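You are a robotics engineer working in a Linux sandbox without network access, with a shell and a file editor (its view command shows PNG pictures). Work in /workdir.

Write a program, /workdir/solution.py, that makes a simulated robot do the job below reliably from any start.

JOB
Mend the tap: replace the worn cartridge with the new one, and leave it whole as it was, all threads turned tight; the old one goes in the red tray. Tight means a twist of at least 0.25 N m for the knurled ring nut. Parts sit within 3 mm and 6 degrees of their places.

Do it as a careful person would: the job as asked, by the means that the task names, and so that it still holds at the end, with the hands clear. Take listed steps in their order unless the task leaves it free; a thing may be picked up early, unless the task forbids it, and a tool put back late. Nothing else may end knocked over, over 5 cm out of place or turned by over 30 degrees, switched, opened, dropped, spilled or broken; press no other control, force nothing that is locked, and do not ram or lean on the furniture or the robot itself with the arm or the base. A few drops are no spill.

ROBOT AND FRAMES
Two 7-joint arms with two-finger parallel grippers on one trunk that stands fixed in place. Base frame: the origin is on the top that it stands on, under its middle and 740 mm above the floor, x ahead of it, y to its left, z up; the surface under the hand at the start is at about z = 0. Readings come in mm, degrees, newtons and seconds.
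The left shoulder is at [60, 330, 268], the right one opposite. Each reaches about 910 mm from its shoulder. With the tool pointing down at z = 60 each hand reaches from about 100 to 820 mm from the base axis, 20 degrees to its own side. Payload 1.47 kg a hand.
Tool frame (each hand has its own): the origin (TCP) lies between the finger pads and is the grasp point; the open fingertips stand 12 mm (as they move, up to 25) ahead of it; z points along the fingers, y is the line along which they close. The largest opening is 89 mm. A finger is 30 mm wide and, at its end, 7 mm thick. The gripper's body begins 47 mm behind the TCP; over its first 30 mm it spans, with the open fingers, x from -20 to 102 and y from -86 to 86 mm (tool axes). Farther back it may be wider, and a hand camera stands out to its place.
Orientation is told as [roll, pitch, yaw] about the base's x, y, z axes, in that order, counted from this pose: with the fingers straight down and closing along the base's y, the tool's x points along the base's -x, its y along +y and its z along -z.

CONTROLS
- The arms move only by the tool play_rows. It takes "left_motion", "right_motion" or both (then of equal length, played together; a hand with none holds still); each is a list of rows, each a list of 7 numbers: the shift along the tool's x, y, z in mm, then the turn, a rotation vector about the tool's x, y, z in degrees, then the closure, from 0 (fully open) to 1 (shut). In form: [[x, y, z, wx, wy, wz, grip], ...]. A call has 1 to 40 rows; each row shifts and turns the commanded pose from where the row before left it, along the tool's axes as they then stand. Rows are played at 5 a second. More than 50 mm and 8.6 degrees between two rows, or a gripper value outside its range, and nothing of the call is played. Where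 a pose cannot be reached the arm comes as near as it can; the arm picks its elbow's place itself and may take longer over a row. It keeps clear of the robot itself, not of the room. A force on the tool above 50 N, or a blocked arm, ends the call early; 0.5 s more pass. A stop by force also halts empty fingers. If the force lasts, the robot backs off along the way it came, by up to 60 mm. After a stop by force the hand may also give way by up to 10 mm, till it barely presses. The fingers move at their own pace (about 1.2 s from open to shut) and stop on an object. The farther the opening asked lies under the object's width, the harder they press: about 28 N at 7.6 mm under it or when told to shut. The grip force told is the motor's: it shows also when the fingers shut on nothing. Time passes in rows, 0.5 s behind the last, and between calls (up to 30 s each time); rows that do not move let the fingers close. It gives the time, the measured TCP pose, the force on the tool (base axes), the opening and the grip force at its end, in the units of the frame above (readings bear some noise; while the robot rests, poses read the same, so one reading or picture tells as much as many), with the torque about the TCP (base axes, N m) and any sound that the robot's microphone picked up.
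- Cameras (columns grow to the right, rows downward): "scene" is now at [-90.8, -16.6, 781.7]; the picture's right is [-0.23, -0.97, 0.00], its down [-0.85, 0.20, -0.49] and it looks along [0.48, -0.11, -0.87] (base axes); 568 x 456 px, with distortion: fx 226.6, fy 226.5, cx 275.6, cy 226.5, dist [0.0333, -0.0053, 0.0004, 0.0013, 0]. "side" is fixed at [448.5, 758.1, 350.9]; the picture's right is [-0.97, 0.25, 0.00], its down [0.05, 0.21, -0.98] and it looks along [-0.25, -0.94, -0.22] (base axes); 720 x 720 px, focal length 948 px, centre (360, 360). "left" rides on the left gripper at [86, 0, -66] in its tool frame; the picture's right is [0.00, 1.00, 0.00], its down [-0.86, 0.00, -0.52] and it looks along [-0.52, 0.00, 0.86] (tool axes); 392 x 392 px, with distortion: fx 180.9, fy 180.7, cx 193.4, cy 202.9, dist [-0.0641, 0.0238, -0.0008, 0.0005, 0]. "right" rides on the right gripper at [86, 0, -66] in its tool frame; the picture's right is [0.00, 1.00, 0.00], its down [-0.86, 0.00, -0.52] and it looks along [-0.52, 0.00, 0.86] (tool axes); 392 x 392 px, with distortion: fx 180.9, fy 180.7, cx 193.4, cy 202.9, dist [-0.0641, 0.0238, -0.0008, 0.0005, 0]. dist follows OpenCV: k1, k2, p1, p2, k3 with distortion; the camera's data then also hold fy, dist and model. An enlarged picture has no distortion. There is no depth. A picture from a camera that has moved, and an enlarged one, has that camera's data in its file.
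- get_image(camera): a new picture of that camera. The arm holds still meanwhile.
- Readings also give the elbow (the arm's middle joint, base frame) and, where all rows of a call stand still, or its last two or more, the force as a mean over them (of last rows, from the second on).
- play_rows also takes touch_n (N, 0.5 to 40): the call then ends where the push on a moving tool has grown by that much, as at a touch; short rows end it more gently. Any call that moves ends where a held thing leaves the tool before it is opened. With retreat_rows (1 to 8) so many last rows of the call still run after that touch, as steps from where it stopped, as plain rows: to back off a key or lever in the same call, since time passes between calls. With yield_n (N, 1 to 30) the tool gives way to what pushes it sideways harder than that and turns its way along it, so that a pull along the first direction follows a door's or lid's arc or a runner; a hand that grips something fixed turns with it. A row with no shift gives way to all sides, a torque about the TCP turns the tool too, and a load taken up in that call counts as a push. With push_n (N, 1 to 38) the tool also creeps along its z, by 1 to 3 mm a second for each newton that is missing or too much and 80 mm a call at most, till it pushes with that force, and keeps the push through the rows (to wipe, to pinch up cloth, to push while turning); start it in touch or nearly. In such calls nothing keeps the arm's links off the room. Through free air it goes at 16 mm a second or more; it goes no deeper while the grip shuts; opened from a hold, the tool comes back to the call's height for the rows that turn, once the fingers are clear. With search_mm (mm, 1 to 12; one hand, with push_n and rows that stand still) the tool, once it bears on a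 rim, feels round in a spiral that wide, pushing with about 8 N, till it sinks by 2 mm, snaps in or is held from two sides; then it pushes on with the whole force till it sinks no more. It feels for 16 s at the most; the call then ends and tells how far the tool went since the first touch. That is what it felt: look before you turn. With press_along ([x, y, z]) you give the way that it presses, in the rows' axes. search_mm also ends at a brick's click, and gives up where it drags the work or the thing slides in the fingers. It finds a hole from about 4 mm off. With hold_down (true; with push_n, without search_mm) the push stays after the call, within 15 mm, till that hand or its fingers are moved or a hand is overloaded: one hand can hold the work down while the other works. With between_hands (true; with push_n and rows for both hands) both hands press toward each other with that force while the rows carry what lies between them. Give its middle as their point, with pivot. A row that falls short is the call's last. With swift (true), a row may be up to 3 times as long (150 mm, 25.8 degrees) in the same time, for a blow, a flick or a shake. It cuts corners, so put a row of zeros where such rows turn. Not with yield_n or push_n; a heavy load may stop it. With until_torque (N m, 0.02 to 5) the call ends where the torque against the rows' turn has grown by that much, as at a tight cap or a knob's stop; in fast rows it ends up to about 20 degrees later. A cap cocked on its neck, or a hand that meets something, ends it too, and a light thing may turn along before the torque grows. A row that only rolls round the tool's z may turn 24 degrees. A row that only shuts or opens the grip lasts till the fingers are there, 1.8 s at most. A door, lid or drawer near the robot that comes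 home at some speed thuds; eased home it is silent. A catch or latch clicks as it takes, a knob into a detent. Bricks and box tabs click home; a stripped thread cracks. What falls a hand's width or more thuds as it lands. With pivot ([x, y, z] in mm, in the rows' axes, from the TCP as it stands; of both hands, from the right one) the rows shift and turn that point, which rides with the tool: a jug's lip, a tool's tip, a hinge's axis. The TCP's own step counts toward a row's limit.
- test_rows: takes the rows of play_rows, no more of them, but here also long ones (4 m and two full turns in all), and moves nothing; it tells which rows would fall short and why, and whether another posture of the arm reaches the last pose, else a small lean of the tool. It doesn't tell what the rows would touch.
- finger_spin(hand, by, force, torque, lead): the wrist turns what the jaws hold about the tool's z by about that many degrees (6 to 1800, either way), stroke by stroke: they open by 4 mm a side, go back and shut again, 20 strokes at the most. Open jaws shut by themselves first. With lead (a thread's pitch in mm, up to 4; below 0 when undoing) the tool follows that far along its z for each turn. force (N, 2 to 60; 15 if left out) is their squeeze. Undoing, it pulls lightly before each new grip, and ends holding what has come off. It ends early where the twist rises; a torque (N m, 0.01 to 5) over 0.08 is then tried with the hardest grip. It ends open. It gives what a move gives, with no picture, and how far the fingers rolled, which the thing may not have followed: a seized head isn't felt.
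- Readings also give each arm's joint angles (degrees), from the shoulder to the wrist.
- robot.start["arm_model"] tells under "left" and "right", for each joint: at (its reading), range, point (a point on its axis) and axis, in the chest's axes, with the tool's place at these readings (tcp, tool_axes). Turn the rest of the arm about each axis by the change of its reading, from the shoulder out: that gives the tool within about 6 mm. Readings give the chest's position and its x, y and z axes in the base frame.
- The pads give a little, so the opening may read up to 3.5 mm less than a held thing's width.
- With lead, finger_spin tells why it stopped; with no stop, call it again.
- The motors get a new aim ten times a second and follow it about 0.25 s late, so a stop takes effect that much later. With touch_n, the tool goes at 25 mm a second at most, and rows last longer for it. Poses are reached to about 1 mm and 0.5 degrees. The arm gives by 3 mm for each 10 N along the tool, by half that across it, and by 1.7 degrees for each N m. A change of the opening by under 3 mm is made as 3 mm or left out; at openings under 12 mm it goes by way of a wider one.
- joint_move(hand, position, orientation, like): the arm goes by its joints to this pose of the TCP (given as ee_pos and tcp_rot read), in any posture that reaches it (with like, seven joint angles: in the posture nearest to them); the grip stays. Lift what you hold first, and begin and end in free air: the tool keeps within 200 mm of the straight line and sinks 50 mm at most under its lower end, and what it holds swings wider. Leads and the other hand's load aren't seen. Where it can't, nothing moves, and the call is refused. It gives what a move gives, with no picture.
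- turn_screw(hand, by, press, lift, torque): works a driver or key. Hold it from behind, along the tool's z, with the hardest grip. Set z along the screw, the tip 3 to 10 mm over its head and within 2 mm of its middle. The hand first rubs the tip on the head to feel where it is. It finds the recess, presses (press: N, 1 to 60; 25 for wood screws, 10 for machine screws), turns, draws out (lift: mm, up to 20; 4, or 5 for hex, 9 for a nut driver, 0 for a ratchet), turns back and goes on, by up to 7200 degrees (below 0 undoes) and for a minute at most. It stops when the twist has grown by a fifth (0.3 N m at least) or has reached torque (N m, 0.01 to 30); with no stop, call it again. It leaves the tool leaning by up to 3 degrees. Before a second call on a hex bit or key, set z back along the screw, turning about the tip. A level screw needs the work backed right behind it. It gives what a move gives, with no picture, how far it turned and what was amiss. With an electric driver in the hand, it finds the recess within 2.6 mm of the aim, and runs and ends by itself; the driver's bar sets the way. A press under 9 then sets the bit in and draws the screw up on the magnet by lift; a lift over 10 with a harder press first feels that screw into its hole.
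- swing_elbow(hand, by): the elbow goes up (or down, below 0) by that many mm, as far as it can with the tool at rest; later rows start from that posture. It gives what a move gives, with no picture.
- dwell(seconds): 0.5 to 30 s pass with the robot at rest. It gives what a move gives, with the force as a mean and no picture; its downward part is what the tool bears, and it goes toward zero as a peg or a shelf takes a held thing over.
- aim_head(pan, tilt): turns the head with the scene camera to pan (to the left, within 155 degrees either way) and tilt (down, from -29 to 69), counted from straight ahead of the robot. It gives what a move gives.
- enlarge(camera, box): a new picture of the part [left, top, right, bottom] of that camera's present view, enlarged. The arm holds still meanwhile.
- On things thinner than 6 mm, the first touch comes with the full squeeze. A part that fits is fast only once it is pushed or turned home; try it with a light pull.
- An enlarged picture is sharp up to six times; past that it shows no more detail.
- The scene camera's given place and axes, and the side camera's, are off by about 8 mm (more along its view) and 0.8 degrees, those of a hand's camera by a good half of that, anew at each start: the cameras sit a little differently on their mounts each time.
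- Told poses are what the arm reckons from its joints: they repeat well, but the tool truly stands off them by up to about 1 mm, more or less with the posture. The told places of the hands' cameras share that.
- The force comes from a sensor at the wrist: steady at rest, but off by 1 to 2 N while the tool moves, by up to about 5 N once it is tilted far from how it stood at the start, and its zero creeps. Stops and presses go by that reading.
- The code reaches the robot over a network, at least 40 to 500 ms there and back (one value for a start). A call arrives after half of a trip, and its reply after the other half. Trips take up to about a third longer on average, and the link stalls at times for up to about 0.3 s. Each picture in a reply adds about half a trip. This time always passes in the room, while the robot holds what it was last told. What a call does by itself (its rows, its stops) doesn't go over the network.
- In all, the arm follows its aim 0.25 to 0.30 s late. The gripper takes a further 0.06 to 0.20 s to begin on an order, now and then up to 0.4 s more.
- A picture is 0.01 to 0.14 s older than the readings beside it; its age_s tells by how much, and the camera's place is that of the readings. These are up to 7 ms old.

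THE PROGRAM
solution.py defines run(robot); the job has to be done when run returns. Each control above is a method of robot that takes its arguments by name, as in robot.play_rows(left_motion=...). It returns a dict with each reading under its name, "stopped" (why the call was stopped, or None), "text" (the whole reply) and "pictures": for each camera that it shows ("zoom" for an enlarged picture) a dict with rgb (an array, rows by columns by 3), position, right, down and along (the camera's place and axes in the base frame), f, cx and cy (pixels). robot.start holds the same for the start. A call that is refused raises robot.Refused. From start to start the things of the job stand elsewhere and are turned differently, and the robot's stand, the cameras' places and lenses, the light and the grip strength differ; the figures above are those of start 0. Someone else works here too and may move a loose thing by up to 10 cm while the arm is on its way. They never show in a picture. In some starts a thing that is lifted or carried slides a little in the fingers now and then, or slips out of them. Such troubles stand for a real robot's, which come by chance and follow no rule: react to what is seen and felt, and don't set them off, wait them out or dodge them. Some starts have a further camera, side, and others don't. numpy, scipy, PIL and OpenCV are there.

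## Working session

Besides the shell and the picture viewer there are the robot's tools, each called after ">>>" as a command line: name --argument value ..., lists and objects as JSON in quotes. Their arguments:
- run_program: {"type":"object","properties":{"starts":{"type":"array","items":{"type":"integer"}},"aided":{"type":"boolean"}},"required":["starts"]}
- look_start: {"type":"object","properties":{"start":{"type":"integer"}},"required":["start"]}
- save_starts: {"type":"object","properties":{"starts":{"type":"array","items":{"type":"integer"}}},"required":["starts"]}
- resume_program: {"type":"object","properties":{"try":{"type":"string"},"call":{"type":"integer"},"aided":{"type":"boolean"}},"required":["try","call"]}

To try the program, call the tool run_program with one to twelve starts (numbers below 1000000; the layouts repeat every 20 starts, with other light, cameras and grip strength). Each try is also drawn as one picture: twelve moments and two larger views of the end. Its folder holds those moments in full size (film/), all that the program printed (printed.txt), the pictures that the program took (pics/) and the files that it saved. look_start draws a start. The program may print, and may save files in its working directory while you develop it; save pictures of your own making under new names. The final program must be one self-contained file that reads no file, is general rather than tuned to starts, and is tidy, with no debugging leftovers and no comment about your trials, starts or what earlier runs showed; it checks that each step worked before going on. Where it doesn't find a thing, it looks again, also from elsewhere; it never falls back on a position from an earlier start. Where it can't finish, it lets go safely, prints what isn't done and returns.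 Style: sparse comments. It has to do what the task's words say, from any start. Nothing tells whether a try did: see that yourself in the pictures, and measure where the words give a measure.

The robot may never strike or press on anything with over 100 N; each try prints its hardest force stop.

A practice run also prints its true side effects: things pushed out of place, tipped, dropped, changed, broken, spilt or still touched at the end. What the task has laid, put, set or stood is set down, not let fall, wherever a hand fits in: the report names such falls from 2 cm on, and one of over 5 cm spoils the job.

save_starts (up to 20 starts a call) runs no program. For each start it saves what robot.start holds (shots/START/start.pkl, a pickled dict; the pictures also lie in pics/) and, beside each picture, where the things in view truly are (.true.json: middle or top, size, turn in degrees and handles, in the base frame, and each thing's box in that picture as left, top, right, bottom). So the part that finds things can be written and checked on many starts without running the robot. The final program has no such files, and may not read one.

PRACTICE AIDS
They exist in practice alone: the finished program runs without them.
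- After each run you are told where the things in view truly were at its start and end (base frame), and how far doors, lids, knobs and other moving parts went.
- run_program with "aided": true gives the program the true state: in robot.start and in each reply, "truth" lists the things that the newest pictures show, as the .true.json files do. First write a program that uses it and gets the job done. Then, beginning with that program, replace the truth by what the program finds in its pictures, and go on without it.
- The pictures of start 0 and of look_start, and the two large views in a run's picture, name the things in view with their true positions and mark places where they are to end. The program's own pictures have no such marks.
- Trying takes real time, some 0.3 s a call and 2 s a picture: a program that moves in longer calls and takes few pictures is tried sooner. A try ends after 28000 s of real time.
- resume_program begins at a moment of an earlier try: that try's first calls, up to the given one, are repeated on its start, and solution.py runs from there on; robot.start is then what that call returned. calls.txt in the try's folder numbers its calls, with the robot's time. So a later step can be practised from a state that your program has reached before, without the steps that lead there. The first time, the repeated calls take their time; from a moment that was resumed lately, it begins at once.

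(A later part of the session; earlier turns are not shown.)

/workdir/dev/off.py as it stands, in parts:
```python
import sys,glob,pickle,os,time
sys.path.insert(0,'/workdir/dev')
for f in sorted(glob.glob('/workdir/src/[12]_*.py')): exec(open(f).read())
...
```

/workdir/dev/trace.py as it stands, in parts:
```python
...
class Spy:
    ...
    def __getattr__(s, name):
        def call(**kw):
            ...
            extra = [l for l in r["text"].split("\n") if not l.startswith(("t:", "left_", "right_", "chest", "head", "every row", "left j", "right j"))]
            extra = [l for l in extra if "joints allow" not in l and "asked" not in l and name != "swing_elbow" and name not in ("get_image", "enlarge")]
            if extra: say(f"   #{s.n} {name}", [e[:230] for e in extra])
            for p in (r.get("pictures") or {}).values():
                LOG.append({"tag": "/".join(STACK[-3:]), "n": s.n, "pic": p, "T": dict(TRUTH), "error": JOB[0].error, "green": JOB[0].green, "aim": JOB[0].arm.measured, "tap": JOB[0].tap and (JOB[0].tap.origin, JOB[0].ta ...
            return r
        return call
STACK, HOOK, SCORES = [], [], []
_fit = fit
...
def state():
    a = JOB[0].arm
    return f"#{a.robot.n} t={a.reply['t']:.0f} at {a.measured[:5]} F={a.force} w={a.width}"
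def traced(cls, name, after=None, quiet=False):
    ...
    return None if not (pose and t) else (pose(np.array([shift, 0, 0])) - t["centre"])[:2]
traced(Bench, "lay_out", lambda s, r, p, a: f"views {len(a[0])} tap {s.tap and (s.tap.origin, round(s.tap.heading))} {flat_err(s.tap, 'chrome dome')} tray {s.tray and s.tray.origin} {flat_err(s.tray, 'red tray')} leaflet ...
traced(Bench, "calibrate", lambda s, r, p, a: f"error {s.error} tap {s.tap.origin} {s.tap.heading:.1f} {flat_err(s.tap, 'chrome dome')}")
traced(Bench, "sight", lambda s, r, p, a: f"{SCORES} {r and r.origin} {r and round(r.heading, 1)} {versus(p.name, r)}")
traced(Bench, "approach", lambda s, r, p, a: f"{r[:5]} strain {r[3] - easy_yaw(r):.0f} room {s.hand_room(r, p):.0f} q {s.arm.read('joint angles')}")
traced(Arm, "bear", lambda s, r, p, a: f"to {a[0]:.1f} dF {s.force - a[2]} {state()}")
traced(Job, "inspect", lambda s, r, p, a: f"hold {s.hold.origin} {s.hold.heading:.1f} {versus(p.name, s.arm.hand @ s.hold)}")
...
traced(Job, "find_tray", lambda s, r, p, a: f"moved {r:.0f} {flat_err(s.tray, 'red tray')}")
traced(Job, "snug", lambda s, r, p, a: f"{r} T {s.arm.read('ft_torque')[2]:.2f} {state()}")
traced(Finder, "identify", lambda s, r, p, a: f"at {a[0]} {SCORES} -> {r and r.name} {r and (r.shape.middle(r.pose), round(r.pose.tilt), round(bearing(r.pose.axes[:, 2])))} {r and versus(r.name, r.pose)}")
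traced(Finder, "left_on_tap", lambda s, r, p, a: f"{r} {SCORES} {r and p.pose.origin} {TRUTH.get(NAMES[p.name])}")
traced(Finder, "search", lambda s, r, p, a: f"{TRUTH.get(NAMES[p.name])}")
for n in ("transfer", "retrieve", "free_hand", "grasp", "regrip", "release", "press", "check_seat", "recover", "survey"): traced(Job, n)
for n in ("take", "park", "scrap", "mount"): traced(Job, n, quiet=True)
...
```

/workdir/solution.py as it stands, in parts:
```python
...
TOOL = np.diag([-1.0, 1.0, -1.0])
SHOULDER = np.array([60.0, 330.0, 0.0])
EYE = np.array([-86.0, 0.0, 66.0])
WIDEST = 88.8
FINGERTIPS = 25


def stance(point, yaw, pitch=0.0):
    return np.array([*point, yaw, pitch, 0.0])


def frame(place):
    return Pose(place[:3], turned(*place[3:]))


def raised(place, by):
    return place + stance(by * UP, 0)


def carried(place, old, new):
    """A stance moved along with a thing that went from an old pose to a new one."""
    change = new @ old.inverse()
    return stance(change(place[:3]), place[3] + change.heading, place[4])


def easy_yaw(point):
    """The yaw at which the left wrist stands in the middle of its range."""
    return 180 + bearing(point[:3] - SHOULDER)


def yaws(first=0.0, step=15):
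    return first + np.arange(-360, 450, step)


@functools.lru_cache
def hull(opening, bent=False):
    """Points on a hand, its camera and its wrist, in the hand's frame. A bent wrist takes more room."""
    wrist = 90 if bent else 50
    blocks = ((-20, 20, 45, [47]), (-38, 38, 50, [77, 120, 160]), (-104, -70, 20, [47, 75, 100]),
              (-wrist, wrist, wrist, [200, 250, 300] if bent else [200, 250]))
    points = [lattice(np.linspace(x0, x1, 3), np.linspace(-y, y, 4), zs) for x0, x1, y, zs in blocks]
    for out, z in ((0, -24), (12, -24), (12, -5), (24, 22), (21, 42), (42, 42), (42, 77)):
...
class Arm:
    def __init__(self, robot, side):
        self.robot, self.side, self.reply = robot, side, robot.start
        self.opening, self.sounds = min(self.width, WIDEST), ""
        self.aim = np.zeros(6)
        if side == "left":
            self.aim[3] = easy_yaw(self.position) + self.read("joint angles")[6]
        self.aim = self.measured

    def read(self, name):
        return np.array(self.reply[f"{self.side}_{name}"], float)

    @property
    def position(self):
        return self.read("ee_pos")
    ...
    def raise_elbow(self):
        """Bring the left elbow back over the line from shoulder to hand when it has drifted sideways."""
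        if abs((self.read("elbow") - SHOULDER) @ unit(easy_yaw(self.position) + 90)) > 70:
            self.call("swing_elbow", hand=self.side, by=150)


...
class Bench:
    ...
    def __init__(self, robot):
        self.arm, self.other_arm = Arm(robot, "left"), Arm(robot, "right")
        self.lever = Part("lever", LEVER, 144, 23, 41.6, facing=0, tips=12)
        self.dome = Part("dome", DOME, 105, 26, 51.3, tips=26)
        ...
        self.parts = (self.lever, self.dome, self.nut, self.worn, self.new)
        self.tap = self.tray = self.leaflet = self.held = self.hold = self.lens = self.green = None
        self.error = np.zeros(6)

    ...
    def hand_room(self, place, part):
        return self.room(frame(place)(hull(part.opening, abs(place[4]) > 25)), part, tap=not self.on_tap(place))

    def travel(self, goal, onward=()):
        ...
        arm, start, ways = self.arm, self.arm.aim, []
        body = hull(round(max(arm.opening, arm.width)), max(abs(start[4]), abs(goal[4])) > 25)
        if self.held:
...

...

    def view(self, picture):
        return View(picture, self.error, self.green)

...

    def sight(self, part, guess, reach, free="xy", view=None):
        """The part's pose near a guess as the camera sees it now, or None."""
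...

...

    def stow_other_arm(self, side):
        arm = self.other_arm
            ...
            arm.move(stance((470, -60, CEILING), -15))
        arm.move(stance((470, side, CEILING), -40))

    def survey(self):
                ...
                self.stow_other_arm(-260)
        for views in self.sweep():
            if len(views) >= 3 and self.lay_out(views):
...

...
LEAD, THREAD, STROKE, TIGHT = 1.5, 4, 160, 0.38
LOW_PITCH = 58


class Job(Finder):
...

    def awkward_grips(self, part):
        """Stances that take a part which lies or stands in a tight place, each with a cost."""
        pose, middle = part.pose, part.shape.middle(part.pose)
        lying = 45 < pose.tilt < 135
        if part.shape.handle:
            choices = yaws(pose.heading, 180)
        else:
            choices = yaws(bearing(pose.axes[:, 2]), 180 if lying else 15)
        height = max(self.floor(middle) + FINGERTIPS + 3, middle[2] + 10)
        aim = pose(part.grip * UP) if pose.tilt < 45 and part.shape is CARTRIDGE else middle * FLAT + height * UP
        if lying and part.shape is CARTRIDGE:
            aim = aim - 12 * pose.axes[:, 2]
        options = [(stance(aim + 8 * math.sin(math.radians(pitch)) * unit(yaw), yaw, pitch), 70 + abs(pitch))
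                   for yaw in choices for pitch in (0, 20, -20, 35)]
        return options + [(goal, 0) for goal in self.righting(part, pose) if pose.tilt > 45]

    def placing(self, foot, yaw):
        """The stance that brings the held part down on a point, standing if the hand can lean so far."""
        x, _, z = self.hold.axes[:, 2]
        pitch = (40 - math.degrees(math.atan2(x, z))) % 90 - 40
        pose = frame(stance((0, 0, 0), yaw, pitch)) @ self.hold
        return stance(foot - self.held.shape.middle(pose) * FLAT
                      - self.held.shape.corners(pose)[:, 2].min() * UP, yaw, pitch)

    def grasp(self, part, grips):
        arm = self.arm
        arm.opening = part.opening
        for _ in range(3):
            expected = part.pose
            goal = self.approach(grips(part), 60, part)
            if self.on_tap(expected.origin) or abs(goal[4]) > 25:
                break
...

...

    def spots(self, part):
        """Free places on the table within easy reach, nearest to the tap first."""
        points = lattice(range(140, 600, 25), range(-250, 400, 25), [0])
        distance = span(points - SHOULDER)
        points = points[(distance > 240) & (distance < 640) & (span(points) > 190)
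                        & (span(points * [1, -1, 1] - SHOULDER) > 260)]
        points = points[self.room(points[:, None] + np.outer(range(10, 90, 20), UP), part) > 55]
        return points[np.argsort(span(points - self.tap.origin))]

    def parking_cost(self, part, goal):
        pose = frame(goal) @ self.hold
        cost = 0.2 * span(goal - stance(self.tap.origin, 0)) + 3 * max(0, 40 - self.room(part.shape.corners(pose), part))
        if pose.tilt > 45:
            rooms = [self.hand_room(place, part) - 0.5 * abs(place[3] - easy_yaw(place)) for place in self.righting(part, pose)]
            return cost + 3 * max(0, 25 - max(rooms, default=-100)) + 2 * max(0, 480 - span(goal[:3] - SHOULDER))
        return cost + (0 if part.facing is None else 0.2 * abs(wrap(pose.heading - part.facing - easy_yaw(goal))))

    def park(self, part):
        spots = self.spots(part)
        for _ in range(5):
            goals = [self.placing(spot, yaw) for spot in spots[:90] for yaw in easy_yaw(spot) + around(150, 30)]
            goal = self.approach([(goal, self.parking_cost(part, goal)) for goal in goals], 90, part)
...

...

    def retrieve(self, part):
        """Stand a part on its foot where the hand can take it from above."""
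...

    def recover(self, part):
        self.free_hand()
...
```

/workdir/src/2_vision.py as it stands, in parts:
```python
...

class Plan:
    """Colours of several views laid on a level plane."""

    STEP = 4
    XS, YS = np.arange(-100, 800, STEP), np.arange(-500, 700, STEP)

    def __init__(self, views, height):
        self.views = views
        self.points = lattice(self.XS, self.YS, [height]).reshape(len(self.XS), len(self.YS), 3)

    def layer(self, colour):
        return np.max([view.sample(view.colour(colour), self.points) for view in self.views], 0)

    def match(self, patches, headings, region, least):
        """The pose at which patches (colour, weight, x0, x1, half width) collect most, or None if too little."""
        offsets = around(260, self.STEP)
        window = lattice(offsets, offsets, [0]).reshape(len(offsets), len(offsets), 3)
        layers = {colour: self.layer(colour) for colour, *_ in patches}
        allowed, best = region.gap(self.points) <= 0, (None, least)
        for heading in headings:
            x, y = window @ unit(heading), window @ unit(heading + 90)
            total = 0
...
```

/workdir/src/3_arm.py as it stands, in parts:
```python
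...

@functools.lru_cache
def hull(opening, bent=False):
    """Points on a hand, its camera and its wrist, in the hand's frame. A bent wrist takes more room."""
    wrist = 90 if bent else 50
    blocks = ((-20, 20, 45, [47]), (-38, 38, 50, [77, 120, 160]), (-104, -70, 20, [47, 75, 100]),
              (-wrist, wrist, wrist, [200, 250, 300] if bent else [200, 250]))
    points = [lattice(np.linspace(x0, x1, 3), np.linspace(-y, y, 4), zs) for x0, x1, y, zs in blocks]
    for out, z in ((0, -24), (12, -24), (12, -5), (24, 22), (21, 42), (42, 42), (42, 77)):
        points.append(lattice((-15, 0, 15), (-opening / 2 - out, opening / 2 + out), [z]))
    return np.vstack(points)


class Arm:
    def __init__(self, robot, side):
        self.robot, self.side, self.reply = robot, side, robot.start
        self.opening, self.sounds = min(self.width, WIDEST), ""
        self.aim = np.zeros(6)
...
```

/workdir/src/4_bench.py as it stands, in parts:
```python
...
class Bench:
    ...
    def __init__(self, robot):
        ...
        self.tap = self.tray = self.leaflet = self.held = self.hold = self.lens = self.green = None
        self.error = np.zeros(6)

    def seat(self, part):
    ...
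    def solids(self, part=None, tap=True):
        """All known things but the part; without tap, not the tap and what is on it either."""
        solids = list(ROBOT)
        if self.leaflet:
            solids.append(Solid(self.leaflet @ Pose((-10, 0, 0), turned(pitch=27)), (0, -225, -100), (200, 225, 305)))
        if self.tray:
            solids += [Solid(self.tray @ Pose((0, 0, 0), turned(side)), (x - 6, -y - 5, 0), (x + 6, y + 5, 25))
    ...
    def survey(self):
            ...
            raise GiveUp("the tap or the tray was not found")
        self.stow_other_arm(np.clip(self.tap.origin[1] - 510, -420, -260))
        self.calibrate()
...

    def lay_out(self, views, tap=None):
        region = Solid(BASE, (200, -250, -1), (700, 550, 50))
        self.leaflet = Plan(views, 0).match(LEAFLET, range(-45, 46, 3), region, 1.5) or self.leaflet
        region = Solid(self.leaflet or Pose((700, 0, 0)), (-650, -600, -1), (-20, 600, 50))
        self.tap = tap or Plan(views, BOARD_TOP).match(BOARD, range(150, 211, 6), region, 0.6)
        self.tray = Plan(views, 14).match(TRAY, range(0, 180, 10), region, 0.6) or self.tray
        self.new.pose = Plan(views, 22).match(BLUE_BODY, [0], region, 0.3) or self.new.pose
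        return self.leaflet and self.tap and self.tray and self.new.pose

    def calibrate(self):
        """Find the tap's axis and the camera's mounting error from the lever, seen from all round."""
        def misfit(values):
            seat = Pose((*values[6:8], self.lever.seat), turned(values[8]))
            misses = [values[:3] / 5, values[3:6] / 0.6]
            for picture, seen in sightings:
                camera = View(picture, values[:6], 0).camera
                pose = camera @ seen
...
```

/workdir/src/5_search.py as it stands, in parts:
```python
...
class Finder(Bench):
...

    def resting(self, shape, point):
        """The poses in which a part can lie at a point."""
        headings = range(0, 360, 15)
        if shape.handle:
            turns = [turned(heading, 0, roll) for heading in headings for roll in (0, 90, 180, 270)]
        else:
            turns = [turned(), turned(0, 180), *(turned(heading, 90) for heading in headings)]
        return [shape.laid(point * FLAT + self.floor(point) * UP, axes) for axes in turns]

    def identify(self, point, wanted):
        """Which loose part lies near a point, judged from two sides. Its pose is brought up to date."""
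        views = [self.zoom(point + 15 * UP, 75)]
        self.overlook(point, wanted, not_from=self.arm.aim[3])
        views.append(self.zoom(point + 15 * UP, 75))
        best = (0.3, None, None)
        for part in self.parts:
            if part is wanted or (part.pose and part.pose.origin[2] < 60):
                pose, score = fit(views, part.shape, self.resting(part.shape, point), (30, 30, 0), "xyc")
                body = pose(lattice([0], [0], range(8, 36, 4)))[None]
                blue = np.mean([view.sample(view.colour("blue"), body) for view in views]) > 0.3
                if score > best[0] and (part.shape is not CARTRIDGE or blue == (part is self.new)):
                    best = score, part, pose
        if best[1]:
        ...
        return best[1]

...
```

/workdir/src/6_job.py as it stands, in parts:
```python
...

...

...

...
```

```bash
cd /workdir && cat > dev/ed.py <<'E'
def sub(f, a, b, n=1):
    f='/workdir/'+f; s=open(f).read(); assert s.count(a)>=1, (f,a); open(f,'w').write(s.replace(a,b,n))
def between(f, a, b, new):
    f='/workdir/'+f; s=open(f).read(); i=s.index(a); j=s.index(b,i); open(f,'w').write(s[:i]+new+s[j:])
G,V,A,B,S,J,T='src/1_geom.py','src/2_vision.py','src/3_arm.py','src/4_bench.py','src/5_search.py','src/6_job.py','dev/trace.py'
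E
python3 - <<'E'
exec(open('/workdir/dev/ed.py').read())
between(A,'@functools.lru_cache','class Arm:','''@functools.lru_cache
def hull(opening, bent=False):
    """Points on a hand, its camera and its wrist, in the hand's frame. A bent wrist comes low and is added."""
    blocks = ((-20, 20, 45, [47]), (-38, 38, 50, [77, 120, 160]), (-104, -70, 20, [47, 75, 100]),
              (-50, 50, 50, [200, 250]))
    points = [lattice(np.linspace(x0, x1, 3), np.linspace(-y, y, 4), zs) for x0, x1, y, zs in blocks]
    for out, z in ((0, -24), (12, -24), (12, -5), (24, 22), (21, 42), (42, 42), (42, 77)):
        points.append(lattice((-15, 0, 15), (-opening / 2 - out, opening / 2 + out), [z]))
    if bent:
        ball = lattice(*[(-1, -0.35, 0.35, 1)] * 3)
        ball *= 55 / np.linalg.norm(ball, axis=1, keepdims=True)
        points += [ball + (x, y, z) for x, y, z in ((0, 0, 180), (0, 0, 250), (70, -55, 247), (70, 55, 247))]
    return np.vstack(points)


''')
between(V,'class Plan:','    def match(','''class Plan:
    """Colours of several views laid on a level plane, except where a sheet stands in the way."""

    STEP = 4
    XS, YS = np.arange(-100, 860, STEP), np.arange(-700, 700, STEP)

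    def __init__(self, views, height, sheet=None):
        self.views, self.sheet = views, sheet
        self.points = lattice(self.XS, self.YS, [height]).reshape(len(self.XS), len(self.YS), 3)

    def visible(self, view):
        if not self.sheet:
            return True
        eye, points = self.sheet.back(view.eye), self.sheet.back(self.points)
        share = np.clip(eye[0] / (eye[0] - points[..., :1] + 1e-9), 0, 1)
        return self.sheet.gap(self.sheet.pose(eye + share * (points - eye))) > 1

    def layer(self, colour):
        return np.max([view.sample(view.colour(colour), self.points) * self.visible(view) for view in self.views], 0)

''')
sub(B,'''        self.error = np.zeros(6)
''','''        self.error, self.walls = np.zeros(6), []
''')
sub(B,'''        solids = list(ROBOT)
        if self.leaflet:
            solids.append(Solid(self.leaflet @ Pose((-10, 0, 0), turned(pitch=27)), (0, -225, -100), (200, 225, 305)))
''','''        solids = [*ROBOT, *self.walls] + ([self.leaflet] if self.leaflet else [])
''')
between(B,'    def lay_out(self','    def calibrate(','''    def lay_out(self, views, tap=None):
        plan = Plan(views, 0)
        foot = plan.match(LEAFLET, range(-45, 46, 3), Solid(BASE, (200, -250, -1), (700, 550, 50)), 1.5)
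        if foot:
            self.leaflet = Solid(foot @ Pose((-10, 0, 0), turned(pitch=27)), (0, -225, -100), (200, 225, 305))
        table = plan.layer("table")
        far, right = plan.XS[table.sum(1) > 25].max(), plan.YS[table.sum(0) > 25].min()
        self.walls = [Solid(BASE, (far - 10, -2000, 0), (2000, 2000, 2000)),
                      Solid(BASE, (-2000, -2000, 0), (2000, right + 10, 2000))]
        region = Solid(BASE, (-40, right, -1), (far - 60, 500, 50))
        self.tap = tap or Plan(views, BOARD_TOP, self.leaflet).match(BOARD, range(150, 211, 6), region, 0.6)
        self.tray = Plan(views, 14, self.leaflet).match(TRAY, range(0, 180, 10), region, 0.6) or self.tray
        self.new.pose = Plan(views, 22, self.leaflet).match(BLUE_BODY, [0], region, 0.3) or self.new.pose
        return self.leaflet and self.tap and self.tray and self.new.pose

''')
sub(B,'np.clip(self.tap.origin[1] - 510, -420, -260)','np.clip(self.walls[1].high[1] + 180, -420, -260)')
between(S,'    def resting(','    def left_on_tap(','''    def resting(self, shape, point):
        """The poses in which a part can lie at a point."""
        headings, point = range(0, 360, 15), point * FLAT + self.floor(point) * UP
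        if shape.handle:
            return [shape.laid(point - 25 * unit(heading), turned(heading, 0, roll))
                    for heading in headings for roll in (0, 90, 180, 270)]
        return [shape.laid(point, axes) for axes in (turned(), turned(0, 180), *(turned(h, 90) for h in headings))]

    def identify(self, point, part):
        """The part's pose if it is what lies near a point, judged from two sides; otherwise None."""
        def match(shape):
            return fit(views, shape, self.resting(shape, point), (30, 30, 0), "xyc")

        views = [self.zoom(point + 15 * UP, 85)]
        self.overlook(point, part, not_from=self.arm.aim[3])
        views.append(self.zoom(point + 15 * UP, 85))
        pose, score = match(part.shape)
        if score < 0.45 or any(match(shape)[1] > score for shape in {LEVER, DOME, NUT} - {part.shape}):
            return None
        body = pose(lattice(around(10, 5), around(10, 5), range(4, 40, 4)))[None]
        blue = np.mean([view.sample(view.colour("blue"), body) for view in views]) > 0.15
        return pose if part.shape is not CARTRIDGE or blue == (part is self.new) else None

''')
sub(S,'(distance < 720)','(distance < 690)')
sub(S,'cells * FLAT + 22 * UP','cells * FLAT + 12 * UP')
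sub(S,'''                    if self.identify(point, part) is part:
                        return''','''                    part.pose = self.identify(point, part)
                    if part.pose:
                        return''')
between(J,'            if part is self.new:\n                facing','    def righting(','''            if part is self.new:
                facing = (part.pose.heading - yaw) % 360
                strain = abs(wrap(self.tap.heading - facing - easy_yaw(self.tap.origin)))
                cost += 0.3 * abs(facing - part.facing) + 100 * (strain > 155)
            options.append((goal, cost))
        return options

''')
sub(J,'''        if part is self.new and not self.mountable(self.hold.heading):
            raise Mishap("it has to be gripped anew to turn its lug")
''','')
sub(J,'for yaw in easy_yaw(middle) + around(60, 15)]','for yaw in easy_yaw(middle) + around(30, 15)]')
sub(J,'if abs(yaw - easy_yaw(middle)) < 70]','if abs(yaw - easy_yaw(middle)) < 36]')
sub(J,'''        region = Solid.post(self.tray @ Pose(-UP), 150, 50)
        tray = Plan([self.look()], 14).match(TRAY, range(0, 180, 10), region, 0.6)
        if not tray:
            found = (Plan(views, 14).match(TRAY, range(0, 180, 10), region, 0.6) for views in self.sweep())
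            tray = next(filter(None, found), None)
''','''        region = Solid.post(self.tray @ Pose(-UP), 150, 50)
        plans = (Plan(views, 14, self.leaflet) for views in itertools.chain([[self.look()]], self.sweep()))
        tray = next(filter(None, (plan.match(TRAY, range(0, 180, 10), region, 0.6) for plan in plans)), None)
''')
sub(T,'''leaflet {s.leaflet and s.leaflet.origin} {flat_err(s.leaflet, 'leaflet', 96)}''','''leaflet {s.leaflet and s.leaflet.pose.origin} walls {s.walls[0].low[0]} {s.walls[1].high[1]}''')
between(T,'traced(Finder, "identify"','traced(Finder, "left_on_tap"','''traced(Finder, "identify", lambda s, r, p, a: f"at {a[0]} {SCORES} -> {r and (p.shape.middle(r), round(r.tilt), round(bearing(r.axes[:, 2])))} {versus(p.name, r)}")
''')
sub(T,'''extra = [l for l in extra if "joints allow"''','''if STACK and STACK[-1] == "snug": TW.append(round(r["left_ft_torque"][2], 2))
            if name == "test_rows": extra = [l[:130] for l in extra]
            extra = [l for l in extra if not l.startswith(("stops so far", "hardest press")) and "joints allow"''')
sub(T,'STACK, HOOK, SCORES = [], [], []','STACK, HOOK, SCORES, TW = [], [], [], []')
sub(T,'''T {s.arm.read('ft_torque')[2]:.2f}''','''T {TW}''')
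E
cat > dev/feas.py <<'E'
import glob,json,time
for f in sorted(glob.glob('/workdir/src/*.py')): exec(open(f).read())
np.set_printoptions(precision=0, suppress=True, linewidth=170)
class FakeArm:
    def __init__(s,*a): pass
Arm=FakeArm
def world(s):
    T={}
    for f in glob.glob(f'/workdir/shots/{s}/pics/*.true.json'):
        d=json.load(open(f)); d=d if isinstance(d,list) else d.get('things',d)
        for t in d: T[t['name']]=t
    j=Job(None); P=lambda n: Pose(np.r_[T[n]['centre'][:2],0],turned(T[n]['yaw']))
    j.tap=Pose(P('chrome dome').origin,turned(180)); j.tray=P('scrap'); j.new.pose=P('new cartridge')
    j.leaflet=Solid(P('leaflet')@Pose((0,0,0),turned(90))@Pose((-106,0,0),turned(pitch=27)),(0,-225,-100),(200,225,305))
    j.walls=[Solid(BASE,(j.tap.origin[0]+455,-2000,0),(2000,2000,2000))]
    for p in j.parts[:4]: p.pose=j.seat(p)
    return j
def best(j,options,part):
    r=[]
    for goal,cost in options:
        strain,room=abs(goal[3]-easy_yaw(goal)),j.hand_room(goal,part)
        if room>3 and strain<165: r.append((cost+3*max(0,25-room)+0.05*strain+max(0,strain-130),goal,room))
    return min(r,key=lambda x:x[0]) if r else None
E
python3 - <<'E'
exec(open('/workdir/dev/feas.py').read())
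for s in range(20):
    j=world(s); out=[]
    for p in (j.lever,j.dome):
        j.held,j.hold=p,Pose(-p.grip*UP)
        goals=[j.placing(sp,y) for sp in j.spots(p)[:60] for y in easy_yaw(sp)+around(60,60)]
        c,g,room=best(j,[(g,j.parking_cost(p,g)) for g in goals],p); p.pose=frame(g)@j.hold; out.append(g[:2])
    p=j.nut; j.held=p; res=[]
    for sp in j.spots(p):
        if span(sp-SHOULDER)<440: continue
        for d in (-25,0,25):
            yaw=easy_yaw(sp)+d
            a=j.hand_room(stance(sp+27.5*UP,yaw,58),p); b=j.hand_room(stance(sp+31*UP,yaw,-32),p)
            if a>12: res.append((min(a,b),a,b,*sp[:2],d))
    res.sort(reverse=True)
    print(s,j.tap.origin[:2],out,'n58',len(res),'both',sum(r[0]>10 for r in res),np.array(res[0]) if res else None)
E
```

```text
Traceback (most recent call last):
  File "<stdin>", line 3, in <module>
  File "<string>", line 13, in world
  File "<string>", line 12, in <lambda>
KeyError: 'centre'
```

```bash
cd /workdir && sed -i "s/np.r_\[T\[n\]\['centre'\]\[:2\],0\]/np.r_[(T[n].get('centre') or T[n]['top'])[:2],0]/" dev/feas.py && cat > /tmp/f1.py <<'E'
exec(open('/workdir/dev/feas.py').read())
for s in range(20):
    j=world(s); out=[]
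    for p in (j.lever,j.dome):
        j.held,j.hold=p,Pose(-p.grip*UP)
        goals=[j.placing(sp,y) for sp in j.spots(p)[:60] for y in easy_yaw(sp)+around(60,60)]
        c,g,room=best(j,[(g,j.parking_cost(p,g)) for g in goals],p); p.pose=frame(g)@j.hold; out.append(g[:2])
    p=j.nut; j.held=p; res=[]
    for sp in j.spots(p):
        if span(sp-SHOULDER)<400: continue
        for d in (-30,-15,0,15,30):
            yaw=easy_yaw(sp)+d
            a=j.hand_room(stance(sp+27.5*UP,yaw,58),p)
            if a>12: b=j.hand_room(stance(sp+31*UP,yaw,-32),p); res.append((min(a,b),a,b,*sp[:2],d,span(sp-SHOULDER)))
    res.sort(reverse=True)
    print(s,j.tap.origin[:2],*out,'n58',len(res),'both',sum(r[0]>10 for r in res),np.array(res[0]) if res else None)
E
python3 /tmp/f1.py
```

```text
0 [320.  50.] [290. 200.] [ 390. -100.] n58 46 both 18 [ 31.  31.  32. 465. 375.   0. 407.]
1 [220. 150.] [190. -50.] [265.   0.] n58 20 both 13 [  20.   20.   50.  440. -125.   15.  593.]
2 [170. 200.] [315. -75.] [240.  75.] n58 1 both 0 [ -73.   12.  -73.  515. -100.   30.  626.]
3 [170. 150.] [340.  75.] [390. -25.] n58 23 both 14 [  23.   23.   31.  415. -200.   30.  638.]
4 [320.  50.] [365. 200.] [ 265. -100.] n58 61 both 11 [ 35.  50.  35. 465. 375.   0. 407.]
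5 [170. 150.] [340. -75.] [290.  75.] n58 12 both 9 [  23.   23.   78.  340. -225.   30.  622.]
6 [220. 150.] [390. -25.] [340. 150.] n58 2 both 2 [  12.   12.   56.  440. -125.  -15.  593.]
7 [170. 150.] [240. -50.] [315. 100.] n58 52 both 50 [  29.   29.   95.  340. -225.    0.  622.]
8 [270. 250.] [240.  50.] [490.  75.] n58 152 both 143 [  51.   51.  159.  365. -225.   30.  633.]
9 [320. 150.] [315. 325.] [365.   0.] n58 0 both 0 None
10 [220. 200.] [340.  25.] [315. 325.] n58 117 both 115 [  27.   27.  148.  340. -200.   30.  599.]
11 [270. 100.] [315. 250.] [215. -50.] n58 0 both 0 None
12 [170. 100.] [ 290. -150.] [ 365. -200.] n58 0 both 0 None
13 [270. 100.] [290. 250.] [ 365. -100.] n58 7 both 7 [  22.   22.   82.  315. -250.   30.  634.]
14 [220. 150.] [390.  25.] [290. -50.] n58 16 both 10 [  22.   22.  127.  315. -250.   30.  634.]
15 [170. 150.] [240.  25.] [290. -50.] n58 30 both 27 [  27.   27.   31.  415. -200.   30.  638.]
16 [220. 150.] [315. 350.] [ 365. -150.] n58 2 both 2 [  18.   18.   40.  315. -250.   30.  634.]
17 [170. 150.] [ 265. -150.] [ 365. -150.] n58 0 both 0 None
18 [170. 150.] [340.   0.] [290. 225.] n58 115 both 73 [  29.   29.  103.  365. -225.   15.  633.]
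19 [270. 100.] [315. 250.] [ 390. -100.] n58 0 both 0 None
```

```bash
cd /workdir && cat > /tmp/f2.py <<'E'
exec(open('/workdir/dev/feas.py').read())
ball = lattice(*[(-1, -0.35, 0.35, 1)] * 3); ball *= 55 / np.linalg.norm(ball, axis=1, keepdims=True)
extra=np.vstack([ball[::2]+(0,0,180)]+[ball[::2]+76*unit(a)+247*UP for a in range(0,360,60)])
for s in range(20):
    j=world(s); out=[]
    for p in (j.lever,j.dome):
        j.held,j.hold=p,Pose(-p.grip*UP)
        goals=[j.placing(sp,y) for sp in j.spots(p)[:60] for y in easy_yaw(sp)+around(60,60)]
        c,g,room=best(j,[(g,j.parking_cost(p,g)) for g in goals],p); p.pose=frame(g)@j.hold; out.append(g[:2])
    p=j.nut; j.held=p; res=[]; body=np.vstack([hull(63),extra])
    for sp in j.spots(p)[::2]:
        for d in range(-120,121,30):
            yaw=easy_yaw(sp)+d; f=frame(stance(sp+27.5*UP,yaw,58)); R=span(f(247*UP)-SHOULDER)
            if not 220<R<560: continue
            a=j.room(f(body),p)
            if a>8: b=j.room(frame(stance(sp+31*UP,yaw,-32))(body),p); res.append((min(a,b),a,b,*sp[:2],d,R))
    res.sort(reverse=True)
    print(s,j.tap.origin[:2],'n58',len(res),'both',sum(r[0]>8 for r in res),np.array(res[0]) if res else None)
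E
python3 /tmp/f2.py
```

```text
0 [320.  50.] n58 84 both 35 [ 51.  54.  51. 315. 350. -60. 236.]
1 [220. 150.] n58 31 both 8 [ 12.  12.  34. 390. -75.  30. 357.]
2 [170. 200.] n58 17 both 3 [  15.   15.   33.  365. -225.   30.  464.]
3 [170. 150.] n58 35 both 17 [  29.   29.   71.  315. -250.   30.  464.]
4 [320.  50.] n58 112 both 58 [ 69.  91.  69. 365. 375. -60. 273.]
5 [170. 150.] n58 27 both 3 [  18.   18.   85.  315. -250.   30.  464.]
6 [220. 150.] n58 14 both 4 [  11.   11.   29.  390. -125.   60.  492.]
7 [170. 150.] n58 36 both 22 [  33.   34.   33.  315.  375. -120.  406.]
8 [270. 250.] n58 120 both 93 [  72.   72.   81.  415. -200.   30.  468.]
9 [320. 150.] n58 25 both 13 [  19.   19.   83.  440. -175.   60.  558.]
10 [220. 200.] n58 56 both 35 [  29.   29.   89.  390. -200.    0.  415.]
11 [270. 100.] n58 11 both 3 [ 17.  34.  17. 315. 350. -60. 236.]
12 [170. 100.] n58 0 both 0 None
13 [270. 100.] n58 7 both 2 [  17.   17.   52.  340. -225.   30.  453.]
14 [220. 150.] n58 40 both 12 [  33.   33.   48.  365. -200.  -60.  538.]
15 [170. 150.] n58 23 both 10 [  20.   20.   69.  365. -225.    0.  424.]
16 [220. 150.] n58 0 both 0 None
17 [170. 150.] n58 2 both 2 [   9.    9.   40.  315. -250.   30.  464.]
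18 [170. 150.] n58 87 both 35 [  35.   35.   67.  365. -200.    0.  402.]
19 [270. 100.] n58 24 both 10 [ 19.  31.  19. 340. 350. -60. 253.]
```

```bash
cd /workdir && cp -r src /tmp/src_before_handover && python3 - <<'E'
exec(open('/workdir/dev/ed.py').read())
import re
between(A,'SHOULDER = ','class Arm:','''SHOULDER = np.array([60.0, 330.0, 0.0])
EYE = np.array([-86.0, 0.0, 66.0])
WIDEST = 88.8
FINGERTIPS = 25


def stance(point, yaw, pitch=0.0, roll=0.0):
    return np.array([*point, yaw, pitch, roll])


def frame(place):
    return Pose(place[:3], turned(*place[3:]))


def raised(place, by):
    return place + stance(by * UP, 0)


def backed(place, by):
    return stance(frame(place)(by * UP), *place[3:])


def carried(place, old, new):
    """A stance moved along with a thing that went from an old pose to a new one."""
    change = new @ old.inverse()
    return stance(change(place[:3]), place[3] + change.heading, place[4])


def yaws(first=0.0, step=15):
    return first + np.arange(-360, 450, step)


def hand_boxes(opening):
    """Corners of boxes round a hand's body, camera, wrist and fingers, in the hand's frame."""
    boxes = [((-20, -45, 47), (20, 45, 77)), ((-38, -50, 77), (38, 50, 200)), ((-104, -20, 47), (-70, 20, 100)),
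             ((-50, -50, 200), (50, 50, 250))]
    for out, low, high in ((12, -24, 2), (24, 2, 42), (42, 42, 77)):
        boxes += [((-15, y, low), (15, y + out, high)) for y in (opening / 2, -opening / 2 - out)]
    return boxes


@functools.lru_cache
def hull(opening):
    """Points on those boxes."""
    return np.vstack([lattice(*(np.linspace(a, b, 2 + int(b - a > 25) + int(b - a > 80)) for a, b in zip(*box)))
                      for box in hand_boxes(opening)])


''')
sub(A,'''        self.robot, self.side, self.reply = robot, side, robot.start
        self.opening, self.sounds = min(self.width, WIDEST), ""
        self.aim = np.zeros(6)
        if side == "left":
            self.aim[3] = easy_yaw(self.position) + self.read("joint angles")[6]
        self.aim = self.measured
''','''        self.robot, self.side, self.reply = robot, side, robot.start
        self.sign = 1 if side == "left" else -1
        self.shoulder = SHOULDER * [1, self.sign, 1]
        self.opening, self.sounds = min(self.width, WIDEST), ""
        self.error, self.green, self.lens = np.zeros(6), None, None
        self.aim = stance(self.position, self.easy_yaw(self.position) + self.sign * self.read("joint angles")[6])
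        self.aim = self.measured

    def easy_yaw(self, point):
        """The yaw at which the wrist stands in the middle of its range."""
        return 180 * self.sign + bearing(point[:3] - self.shoulder)
''')
sub(A,'''        """Bring the left elbow back over the line from shoulder to hand when it has drifted sideways."""
        if abs((self.read("elbow") - SHOULDER) @ unit(easy_yaw(self.position) + 90)) > 70:
            self.call("swing_elbow", hand=self.side, by=150)
''','''        """Bring the elbow back over the line from shoulder to wrist when it has drifted sideways."""
        if abs((self.read("elbow") - self.shoulder) @ unit(self.easy_yaw(self.hand(250 * UP)) + 90)) > 70:
            self.call("swing_elbow", hand=self.side, by=150)

    def view(self, picture):
        return View(picture, self.error, self.green)

    def look(self):
        picture = self.call("get_image", camera=self.side)["pictures"][self.side]
        self.lens = picture, self.hand
        if self.green is None:
            self.green = np.median(View(picture, self.error, 0).tint()[:220], (0, 1))
        return self.view(picture)

    def zoom(self, centre, half):
        """An enlarged view of so many mm round a point."""
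        picture, hand = self.lens
        view, point = self.view(picture), hand(self.hand.inverse()(centre))
        size = min(picture["rgb"].shape[:2])
        half = int(np.clip(half * view.scale(point), 20, size // 2))
        x, y = (int(np.clip(value, half, size - half)) for value in view.project(point))
        reply = self.call("enlarge", camera=self.side, box=[x - half, y - half, x + half, y + half])
        return self.view(reply["pictures"]["zoom"])
''')
between(B,'    def view(self','    def sight(','')
sub(B,'''        self.arm, self.other_arm = Arm(robot, "left"), Arm(robot, "right")
''','''        self.arm = self.left = Arm(robot, "left")
        self.right = Arm(robot, "right")
''')
sub(B,''' = self.lens = self.green = None
        self.error, self.walls = np.zeros(6), []''',''' = None
        self.walls = []''')
sub(B,'hull(part.opening, abs(place[4]) > 25)','hull(self.arm.opening if not self.held else part.opening)')
sub(B,'hull(self.arm.opening if not self.held else part.opening)','hull(part.opening)')
sub(B,'hull(round(max(arm.opening, arm.width)), max(abs(start[4]), abs(goal[4])) > 25)','hull(round(max(arm.opening, arm.width)))')
between(B,'    def stow_other_arm(','        for views in self.sweep():','''    def stow(self, arm):
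        """Put an empty hand out of the other one's way."""
        active, self.arm = self.arm, arm
        side = np.clip(self.walls[1].high[1] + 180, -420, -260) if self.walls else -260
        home = stance((290, 400, CEILING), 180) if arm is self.left else stance((470, side, CEILING), -140)
        try:
            if not self.travel(home):
                raise NoRoom(f"the {arm.side} hand cannot make way")
        finally:
            self.arm = active

    def survey(self):
        """Find the tap, the leaflet, the tray and the new cartridge."""
        self.right.opening = 0
        self.right.move(raised(self.right.aim, CEILING - self.right.aim[2]))
        if self.right.aim[1] > -60:
            self.right.move(stance((470, -60, CEILING), -15))
        self.right.move(stance((470, -260, CEILING), -40))
        self.left.move(raised(self.left.aim, CEILING - self.left.aim[2]))
''')
sub(B,'        self.stow_other_arm(np.clip(self.walls[1].high[1] + 180, -420, -260))\n','        self.stow(self.right)\n')
sub(B,'stance((470, side, CEILING), -140)','stance((470, side, CEILING), -40)')
sub(B,'''        side = np.clip(self.walls[1].high[1] + 180, -420, -260) if self.walls else -260
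''','''        side = np.clip(self.walls[1].high[1] + 180, -420, -260)
''')
for f in (B,S,J):
    s=open('/workdir/'+f).read()
    s=re.sub(r'(?<![\w.])easy_yaw\(','self.arm.easy_yaw(',s)
    s=re.sub(r'self\.(look|zoom|view)\(',r'self.arm.\1(',s).replace('self.error','self.arm.error')
    open('/workdir/'+f,'w').write(s)

sub(S,'''            return [shape.laid(point - 25 * unit(heading), turned(heading, 0, roll))
                    for heading in headings for roll in (0, 90, 180, 270)]''','''            return [shape.laid(point - 25 * unit(heading), turned(heading, droop, roll))
                    for heading in headings for droop, roll in ((0, 0), (7, 90), (0, 180), (7, 270))]''')
sub(J,'LOW_PITCH = 58\n','MEETING = (290, -10, 330)\n')
between(J,'    def righting(','    def grasp(','''    def awkward_grips(self, part):
        """Stances that take a part which has fallen over or stands in a tight place, each with a cost."""
        pose, axis = part.pose, part.pose.axes[:, 2]
        standing, lying = pose.tilt < 45, 45 <= pose.tilt < 135
        if part is self.lever:
            point, choices = pose((0 if standing else 62, 0, 23)), yaws(pose.heading, 180)
        else:
            point = pose((part.grip if standing else min(15, part.shape.height / 2)) * UP)
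            choices = yaws(bearing(axis), 180 if lying else 15)
        point[2] = max(point[2] + 8 * (not standing), self.floor(point) + FINGERTIPS + 2)
        options = []
        for yaw, pitch in itertools.product(choices, (0, 22, -22)):
            goal = raised(stance(point, yaw, pitch), 0.15 * abs(pitch))
            options.append((goal, abs(pitch) + 100 * (not standing and frame(goal).axes[:, 0] @ axis < -0.5)))
        return options

    def placing(self, foot, yaw):
        """The stance that brings the held part down on a point, lying or standing as it was taken."""
        axis = self.hold.axes[:, 0 if self.held is self.lever else 2]
        pitch = (45 - math.degrees(math.atan2(axis[0], axis[2]))) % 90 - 45
        pose, shape = frame(stance((0, 0, 0), yaw, pitch)) @ self.hold, self.held.shape
        return stance(foot - shape.middle(pose) * FLAT - shape.corners(pose)[:, 2].min() * UP, yaw, pitch)

''')
sub(J,'if self.on_tap(expected.origin) or abs(goal[4]) > 25:','if self.on_tap(expected.origin):')
sub(J,'        arm.opening = part.opening\n        for _ in range(3):','        arm.opening = part.opening\n        for _ in range(3):')
between(J,'    def spots(','    def park(','''    def spots(self, part):
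        """Free places on the table within easy reach, nearest to the tap first."""
        points = lattice(range(140, 600, 25), range(-250, 400, 25), [0])
        points = points[(span(points) > 190) & (span(points - self.left.shoulder) > 240)
                        & (span(points - self.right.shoulder) > 260)]
        for arm in (self.left, self.arm):
            points = points[span(points - arm.shoulder) < 640]
        points = points[self.room(points[:, None] + np.outer(range(10, 90, 20), UP), part) > 55]
        return points[np.argsort(span(points - self.tap.origin))]

    def parking_cost(self, part, goal):
        """Low near the tap, with room round the part, and turned so that it is easy to take again."""
        pose, easy = frame(goal) @ self.hold, self.left.easy_yaw(goal)
        cost = 0.2 * span(goal[:3] - self.tap.origin) + 3 * max(0, 40 - self.room(part.shape.corners(pose), part))
        if 45 < pose.tilt < 135 and part is not self.lever:
            return cost + 0.2 * abs(wrap(bearing(pose.axes[:, 2]) - easy))
        return cost + (0 if part.facing is None else 0.2 * abs(wrap(pose.heading - part.facing - easy)))

''')
sub(J,'spots[:90]','spots[:60]')
between(J,'    def retrieve(','    def recover(','''    def meetings(self, part):
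        """Pairs of stances in which the right hand takes the left one's part from its top, best first."""
        pairs = []
        for turn in range(0, 360, 180 if part is self.lever else 15):
            grip = Pose(part.grip * UP, turned(turn))
            taker = self.hold @ grip
            gap = min(Solid(BASE, *box).gap(taker(hull(part.opening))).min() for box in hand_boxes(self.left.width))
            for pitch in around(45, 15):
                take = stance(MEETING, -180, pitch, -90)
                giver = frame(take) @ taker.inverse()
                roll, tilt, yaw = Rotation.from_matrix(giver.axes).as_euler("xyz", degrees=True)
                easy = self.left.easy_yaw(giver.origin)
                if gap > 3 and abs(tilt) < 55 and abs(roll) < 115:
                    cost = 10 * max(0, 15 - gap) + abs(pitch) + abs(tilt) + 0.3 * abs(wrap(yaw - easy))
                    pairs.append((cost, stance(giver.origin, easy + wrap(yaw - easy), tilt, roll), take, grip))
        return [pair[1:] for pair in sorted(pairs, key=lambda pair: pair[0])]

    def hand_over(self, part):
        """Pass a fallen part to the right hand, which stands it on the table."""
        left, right = self.left, self.right
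        take, grip = next(((take, grip) for give, take, grip in self.meetings(part)[:8] if self.travel(give)), (0, None))
        if not grip:
            raise NoRoom("it cannot be passed to the other hand")
        left.reach(left.aim)
        hold, self.arm, self.held, right.opening = self.hold, right, None, part.opening
        try:
            if not self.travel(backed(take, 90), [take]):
                raise NoRoom("the other hand cannot get at it")
            if not right.move(take, step=10, touch_n=6):
                right.reach(take)
                right.jaws(0)
            if abs(right.width - part.width) > 3:
                right.jaws(part.opening)
                right.move(backed(take, 90), step=15)
                raise Mishap("the other hand did not get it")
            hold = None
            left.jaws(left.width + 20)
            left.move(backed(left.aim, 90), step=15)
            self.stow(left)
            self.held, self.hold = part, grip.inverse()
            self.park(part)
        finally:
            self.free_hand()
            right.opening = 0
            self.stow(right)
            self.arm = left
            if hold:
                self.held, self.hold = part, hold

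    def retrieve(self, part):
        """Stand a part on its foot where the hand can take it from above."""
        if part.pose.tilt < 45 and max(self.hand_room(goal, part) for goal, _ in self.grips(part)) > 3:
            return
        standing = part.pose.tilt < 45
        self.grasp(part, self.awkward_grips)
        if self.arm.width < 4:
            raise Mishap("the hand missed it")
        self.arm.move(raised(self.arm.aim, 40), step=7)
        if standing:
            self.park(part)
        else:
            self.hand_over(part)
            self.search(part)
        if part.pose.tilt > 45:
            raise Mishap("it does not stand")

''')
s=open('/workdir/'+T).read()
s=s.replace('JOB[0].error','JOB[0].arm.error').replace('JOB[0].green','JOB[0].arm.green').replace('error {s.error}','error {s.arm.error}').replace('easy_yaw(r)','s.arm.easy_yaw(r)').replace('"retrieve",','"retrieve", "hand_over",').replace('a.measured[:5]','a.side[0]} {a.measured').replace('f"{r[:5]} strain','f"{r} strain')
s=s.replace('traced(Arm, "bear"','traced(Job, "meetings", lambda s, r, p, a: f"{len(r)} {r[0][:2] if r else None}")\ntraced(Arm, "bear"')
open('/workdir/'+T,'w').write(s)
E
cat > dev/flip.py <<'E'

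# test: take a part, lay it over by letting it go from a tilted hand close above the table, then recover it
def tumble(job, part, pitch, roll):
    job.take(part)
    spots = job.spots(part); spot = spots[np.argmax(job.room(spots[:40, None] + 30 * UP, part))]
    goal = job.approach([(stance(spot + 150 * UP, yaw), 0) for yaw in yaws()], 0, part)
    job.arm.move(stance(spot + 125 * UP, goal[3], pitch, roll))
    job.arm.jaws(88); job.arm.jaws(88)
    job.arm.move(stance(spot + 220 * UP, goal[3]))
    job.held, part.pose = None, Pose(spot)
    try: job.recover(part)
    except Mishap as e:
        say("!!again", e); job.recover(part)
    say("==== stood", part.name, part.pose.origin, part.pose.tilt)
def _run(robot):
    job = Job(robot); job.survey()
    tumble(job, job.new, 0, 40)
    tumble(job, job.lever, 0, 62)
    tumble(job, job.dome, 50, 0)
    tumble(job, job.nut, 0, 55)
E
./mk dev/trace.py dev/flip.py; python3 -m pyflakes solution.py 2>/dev/null | head; cat > /tmp/f3.py <<'E'
import glob,pickle
for f in sorted(glob.glob('/workdir/src/*.py')): exec(open(f).read())
np.set_printoptions(precision=0, suppress=True, linewidth=170)
class R: start=pickle.load(open('/workdir/shots/0/start.pkl','rb'))
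j=Job(R); print(j.left.aim,j.right.aim)
j.tap=Pose((320,50,0),turned(180)); j.tray=Pose((225,-128,0))
for p,poses in ((j.nut,(turned(0,180),turned(40,90))),(j.dome,(turned(0,180),turned(40,90))),(j.new,(turned(40,90),)),(j.lever,(turned(0,0,180),turned(0,7,90),turned(0,7,270)))):
  for ax in poses:
    p.pose=p.shape.laid(np.array([400.,250,0]),ax); seen=set()
    for g,c in j.awkward_grips(p):
        if not 0<=g[3]<360 or (p.pose.tilt>135 and p is not j.lever and g[3]>=15): continue
        j.hold=frame(g).inverse()@p.pose; j.held=p
        w={j.nut:44,j.dome:52,j.new:30,j.lever:20 if p.pose.tilt>135 else 7}[p]; j.left.reply={**j.left.reply,'left_gripper_width':w}
        m=j.meetings(p); print(p.name,round(p.pose.tilt),g[2:5],c,len(m),*(m[0][:2] if m else ()), j.placing(np.array([400.,250,0]),g[3])[2:5])
E
python3 /tmp/f3.py
```

```text
[359. 156. 344.   0.   0.   0.] [ 374. -116.  384.    0.    0.   -0.]
ring nut 180 [27.  0.  0.] 0 24 [290.  23. 330. 180. -45.  90.] [ 290  -10  330 -180   45  -90] [27.  0.  0.]
ring nut 180 [30.  0. 22.] 22 18 [290.  26. 330. 210. -41.  69.] [ 290  -10  330 -180   45  -90] [30.  0. 22.]
ring nut 180 [ 30.   0. -22.] 22 18 [290.  26. 330. 141.  53.  57.] [ 290  -10  330 -180  -30  -90] [ 30.   0. -22.]
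ring nut 90 [30. 40.  0.] 0 0 [30. 40.  0.]
ring nut 90 [34. 40. 22.] 22 0 [34. 40. 22.]
ring nut 90 [ 34.  40. -22.] 22 7 [290.   5. 341. 270. -22.   0.] [ 290  -10  330 -180    0  -90] [ 33.  40. -22.]
ring nut 90 [ 30. 220.   0.] 100 0 [ 30. 220.   0.]
ring nut 90 [ 34. 220.  22.] 122 7 [290.   5. 341.  90.  22.  -0.] [ 290  -10  330 -180    0  -90] [ 34. 220.  22.]
ring nut 90 [ 34. 220. -22.] 122 0 [ 34. 220. -22.]
dome 180 [27.  0.  0.] 0 24 [290.  10. 330. 180.  30.  90.] [ 290  -10  330 -180  -45  -90] [27.  0.  0.]
dome 180 [30.  0. 22.] 22 18 [290.  13. 330. 210. -41.  69.] [ 290  -10  330 -180   45  -90] [30.  0. 22.]
dome 180 [ 30.   0. -22.] 22 18 [290.  13. 330. 141.  53.  57.] [ 290  -10  330 -180  -30  -90] [ 30.   0. -22.]
dome 90 [34. 40.  0.] 0 0 [34. 40.  0.]
dome 90 [37. 40. 22.] 22 0 [37. 40. 22.]
dome 90 [ 37.  40. -22.] 22 7 [290.   1. 341. 270. -22.   0.] [ 290  -10  330 -180    0  -90] [ 37.  40. -22.]
dome 90 [ 34. 220.   0.] 100 0 [ 34. 220.   0.]
dome 90 [ 37. 220.  22.] 122 7 [290.   1. 341.  90.  22.  -0.] [ 290  -10  330 -180    0  -90] [ 37. 220.  22.]
dome 90 [ 37. 220. -22.] 122 0 [ 37. 220. -22.]
new cartridge 90 [27. 40.  0.] 0 105 [302.  42. 330. 270.  -0. -90.] [ 290  -10  330 -180    0  -90] [27. 40.  0.]
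new cartridge 90 [30. 40. 22.] 22 105 [305.  42. 330. 248.  -0. -90.] [ 290  -10  330 -180    0  -90] [30. 40. 22.]
new cartridge 90 [ 30.  40. -22.] 22 105 [290.  42. 345. 270. -22.   0.] [ 290  -10  330 -180    0  -90] [ 30.  40. -22.]
new cartridge 90 [ 27. 220.   0.] 100 43 [278.  42. 330.  90.   0. -90.] [ 290  -10  330 -180    0  -90] [ 27. 220.   0.]
new cartridge 90 [ 30. 220.  22.] 122 105 [290.  42. 345.  90.  22.  -0.] [ 290  -10  330 -180    0  -90] [ 30. 220.  22.]
new cartridge 90 [ 30. 220. -22.] 122 0 [ 30. 220. -22.]
lever 180 [27.  0.  0.] 0 14 [228.  13. 330. 180.   0.  90.] [ 290  -10  330 -180    0  -90] [27.  0.  0.]
lever 180 [30.  0. 22.] 22 14 [228.  16. 330. 202.  -0.  90.] [ 290  -10  330 -180    0  -90] [30.  0. 22.]
lever 180 [ 30.   0. -22.] 22 14 [228.  16. 330. 158.   0.  90.] [ 290  -10  330 -180    0  -90] [ 30.   0. -22.]
lever 180 [ 27. 180.   0.] 0 14 [352.  13. 330. 180.   0.  90.] [ 290  -10  330 -180    0  -90] [ 27. 180.   0.]
lever 180 [ 30. 180.  22.] 22 14 [352.  16. 330. 202.   0.  90.] [ 290  -10  330 -180    0  -90] [ 30. 180.  22.]
lever 180 [ 30. 180. -22.] 22 14 [352.  16. 330. 158.   0.  90.] [ 290  -10  330 -180    0  -90] [ 30. 180. -22.]
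lever 90 [27.  0.  0.] 0 0 [35.  0. -7.]
lever 90 [30.  0. 22.] 22 6 [344. -10. 362.   0.   0.  -0.] [ 290  -10  330 -180   15  -90] [38.  0. 15.]
lever 90 [ 30.   0. -22.] 22 0 [ 38.   0. -29.]
lever 90 [ 27. 180.   0.] 0 7 [350. -10. 344. 180.   7.   0.] [ 290  -10  330 -180    0  -90] [ 35. 180.   7.]
lever 90 [ 30. 180.  22.] 22 0 [ 38. 180.  29.]
lever 90 [ 30. 180. -22.] 22 6 [350. -10. 347. 180. -15.   0.] [ 290  -10  330 -180    0  -90] [ 38. 180. -15.]
lever 90 [27.  0.  0.] 0 0 [35.  0. -7.]
lever 90 [30.  0. 22.] 22 6 [236. -10. 362. 180.   0.   0.] [ 290  -10  330 -180  -15  -90] [38.  0. 15.]
lever 90 [ 30.   0. -22.] 22 0 [ 38.   0. -29.]
lever 90 [ 27. 180.   0.] 0 7 [230. -10. 344.   0.   7.  -0.] [ 290  -10  330 -180    0  -90] [ 35. 180.   7.]
lever 90 [ 30. 180.  22.] 22 0 [ 38. 180.  29.]
lever 90 [ 30. 180. -22.] 22 6 [230. -10. 347.   0. -15.  -0.] [ 290  -10  330 -180    0  -90] [ 38. 180. -15.]<sys>:0: UserWarning: Gimbal lock detected. Setting third angle to zero since it is not possible to uniquely determine all angles.
```

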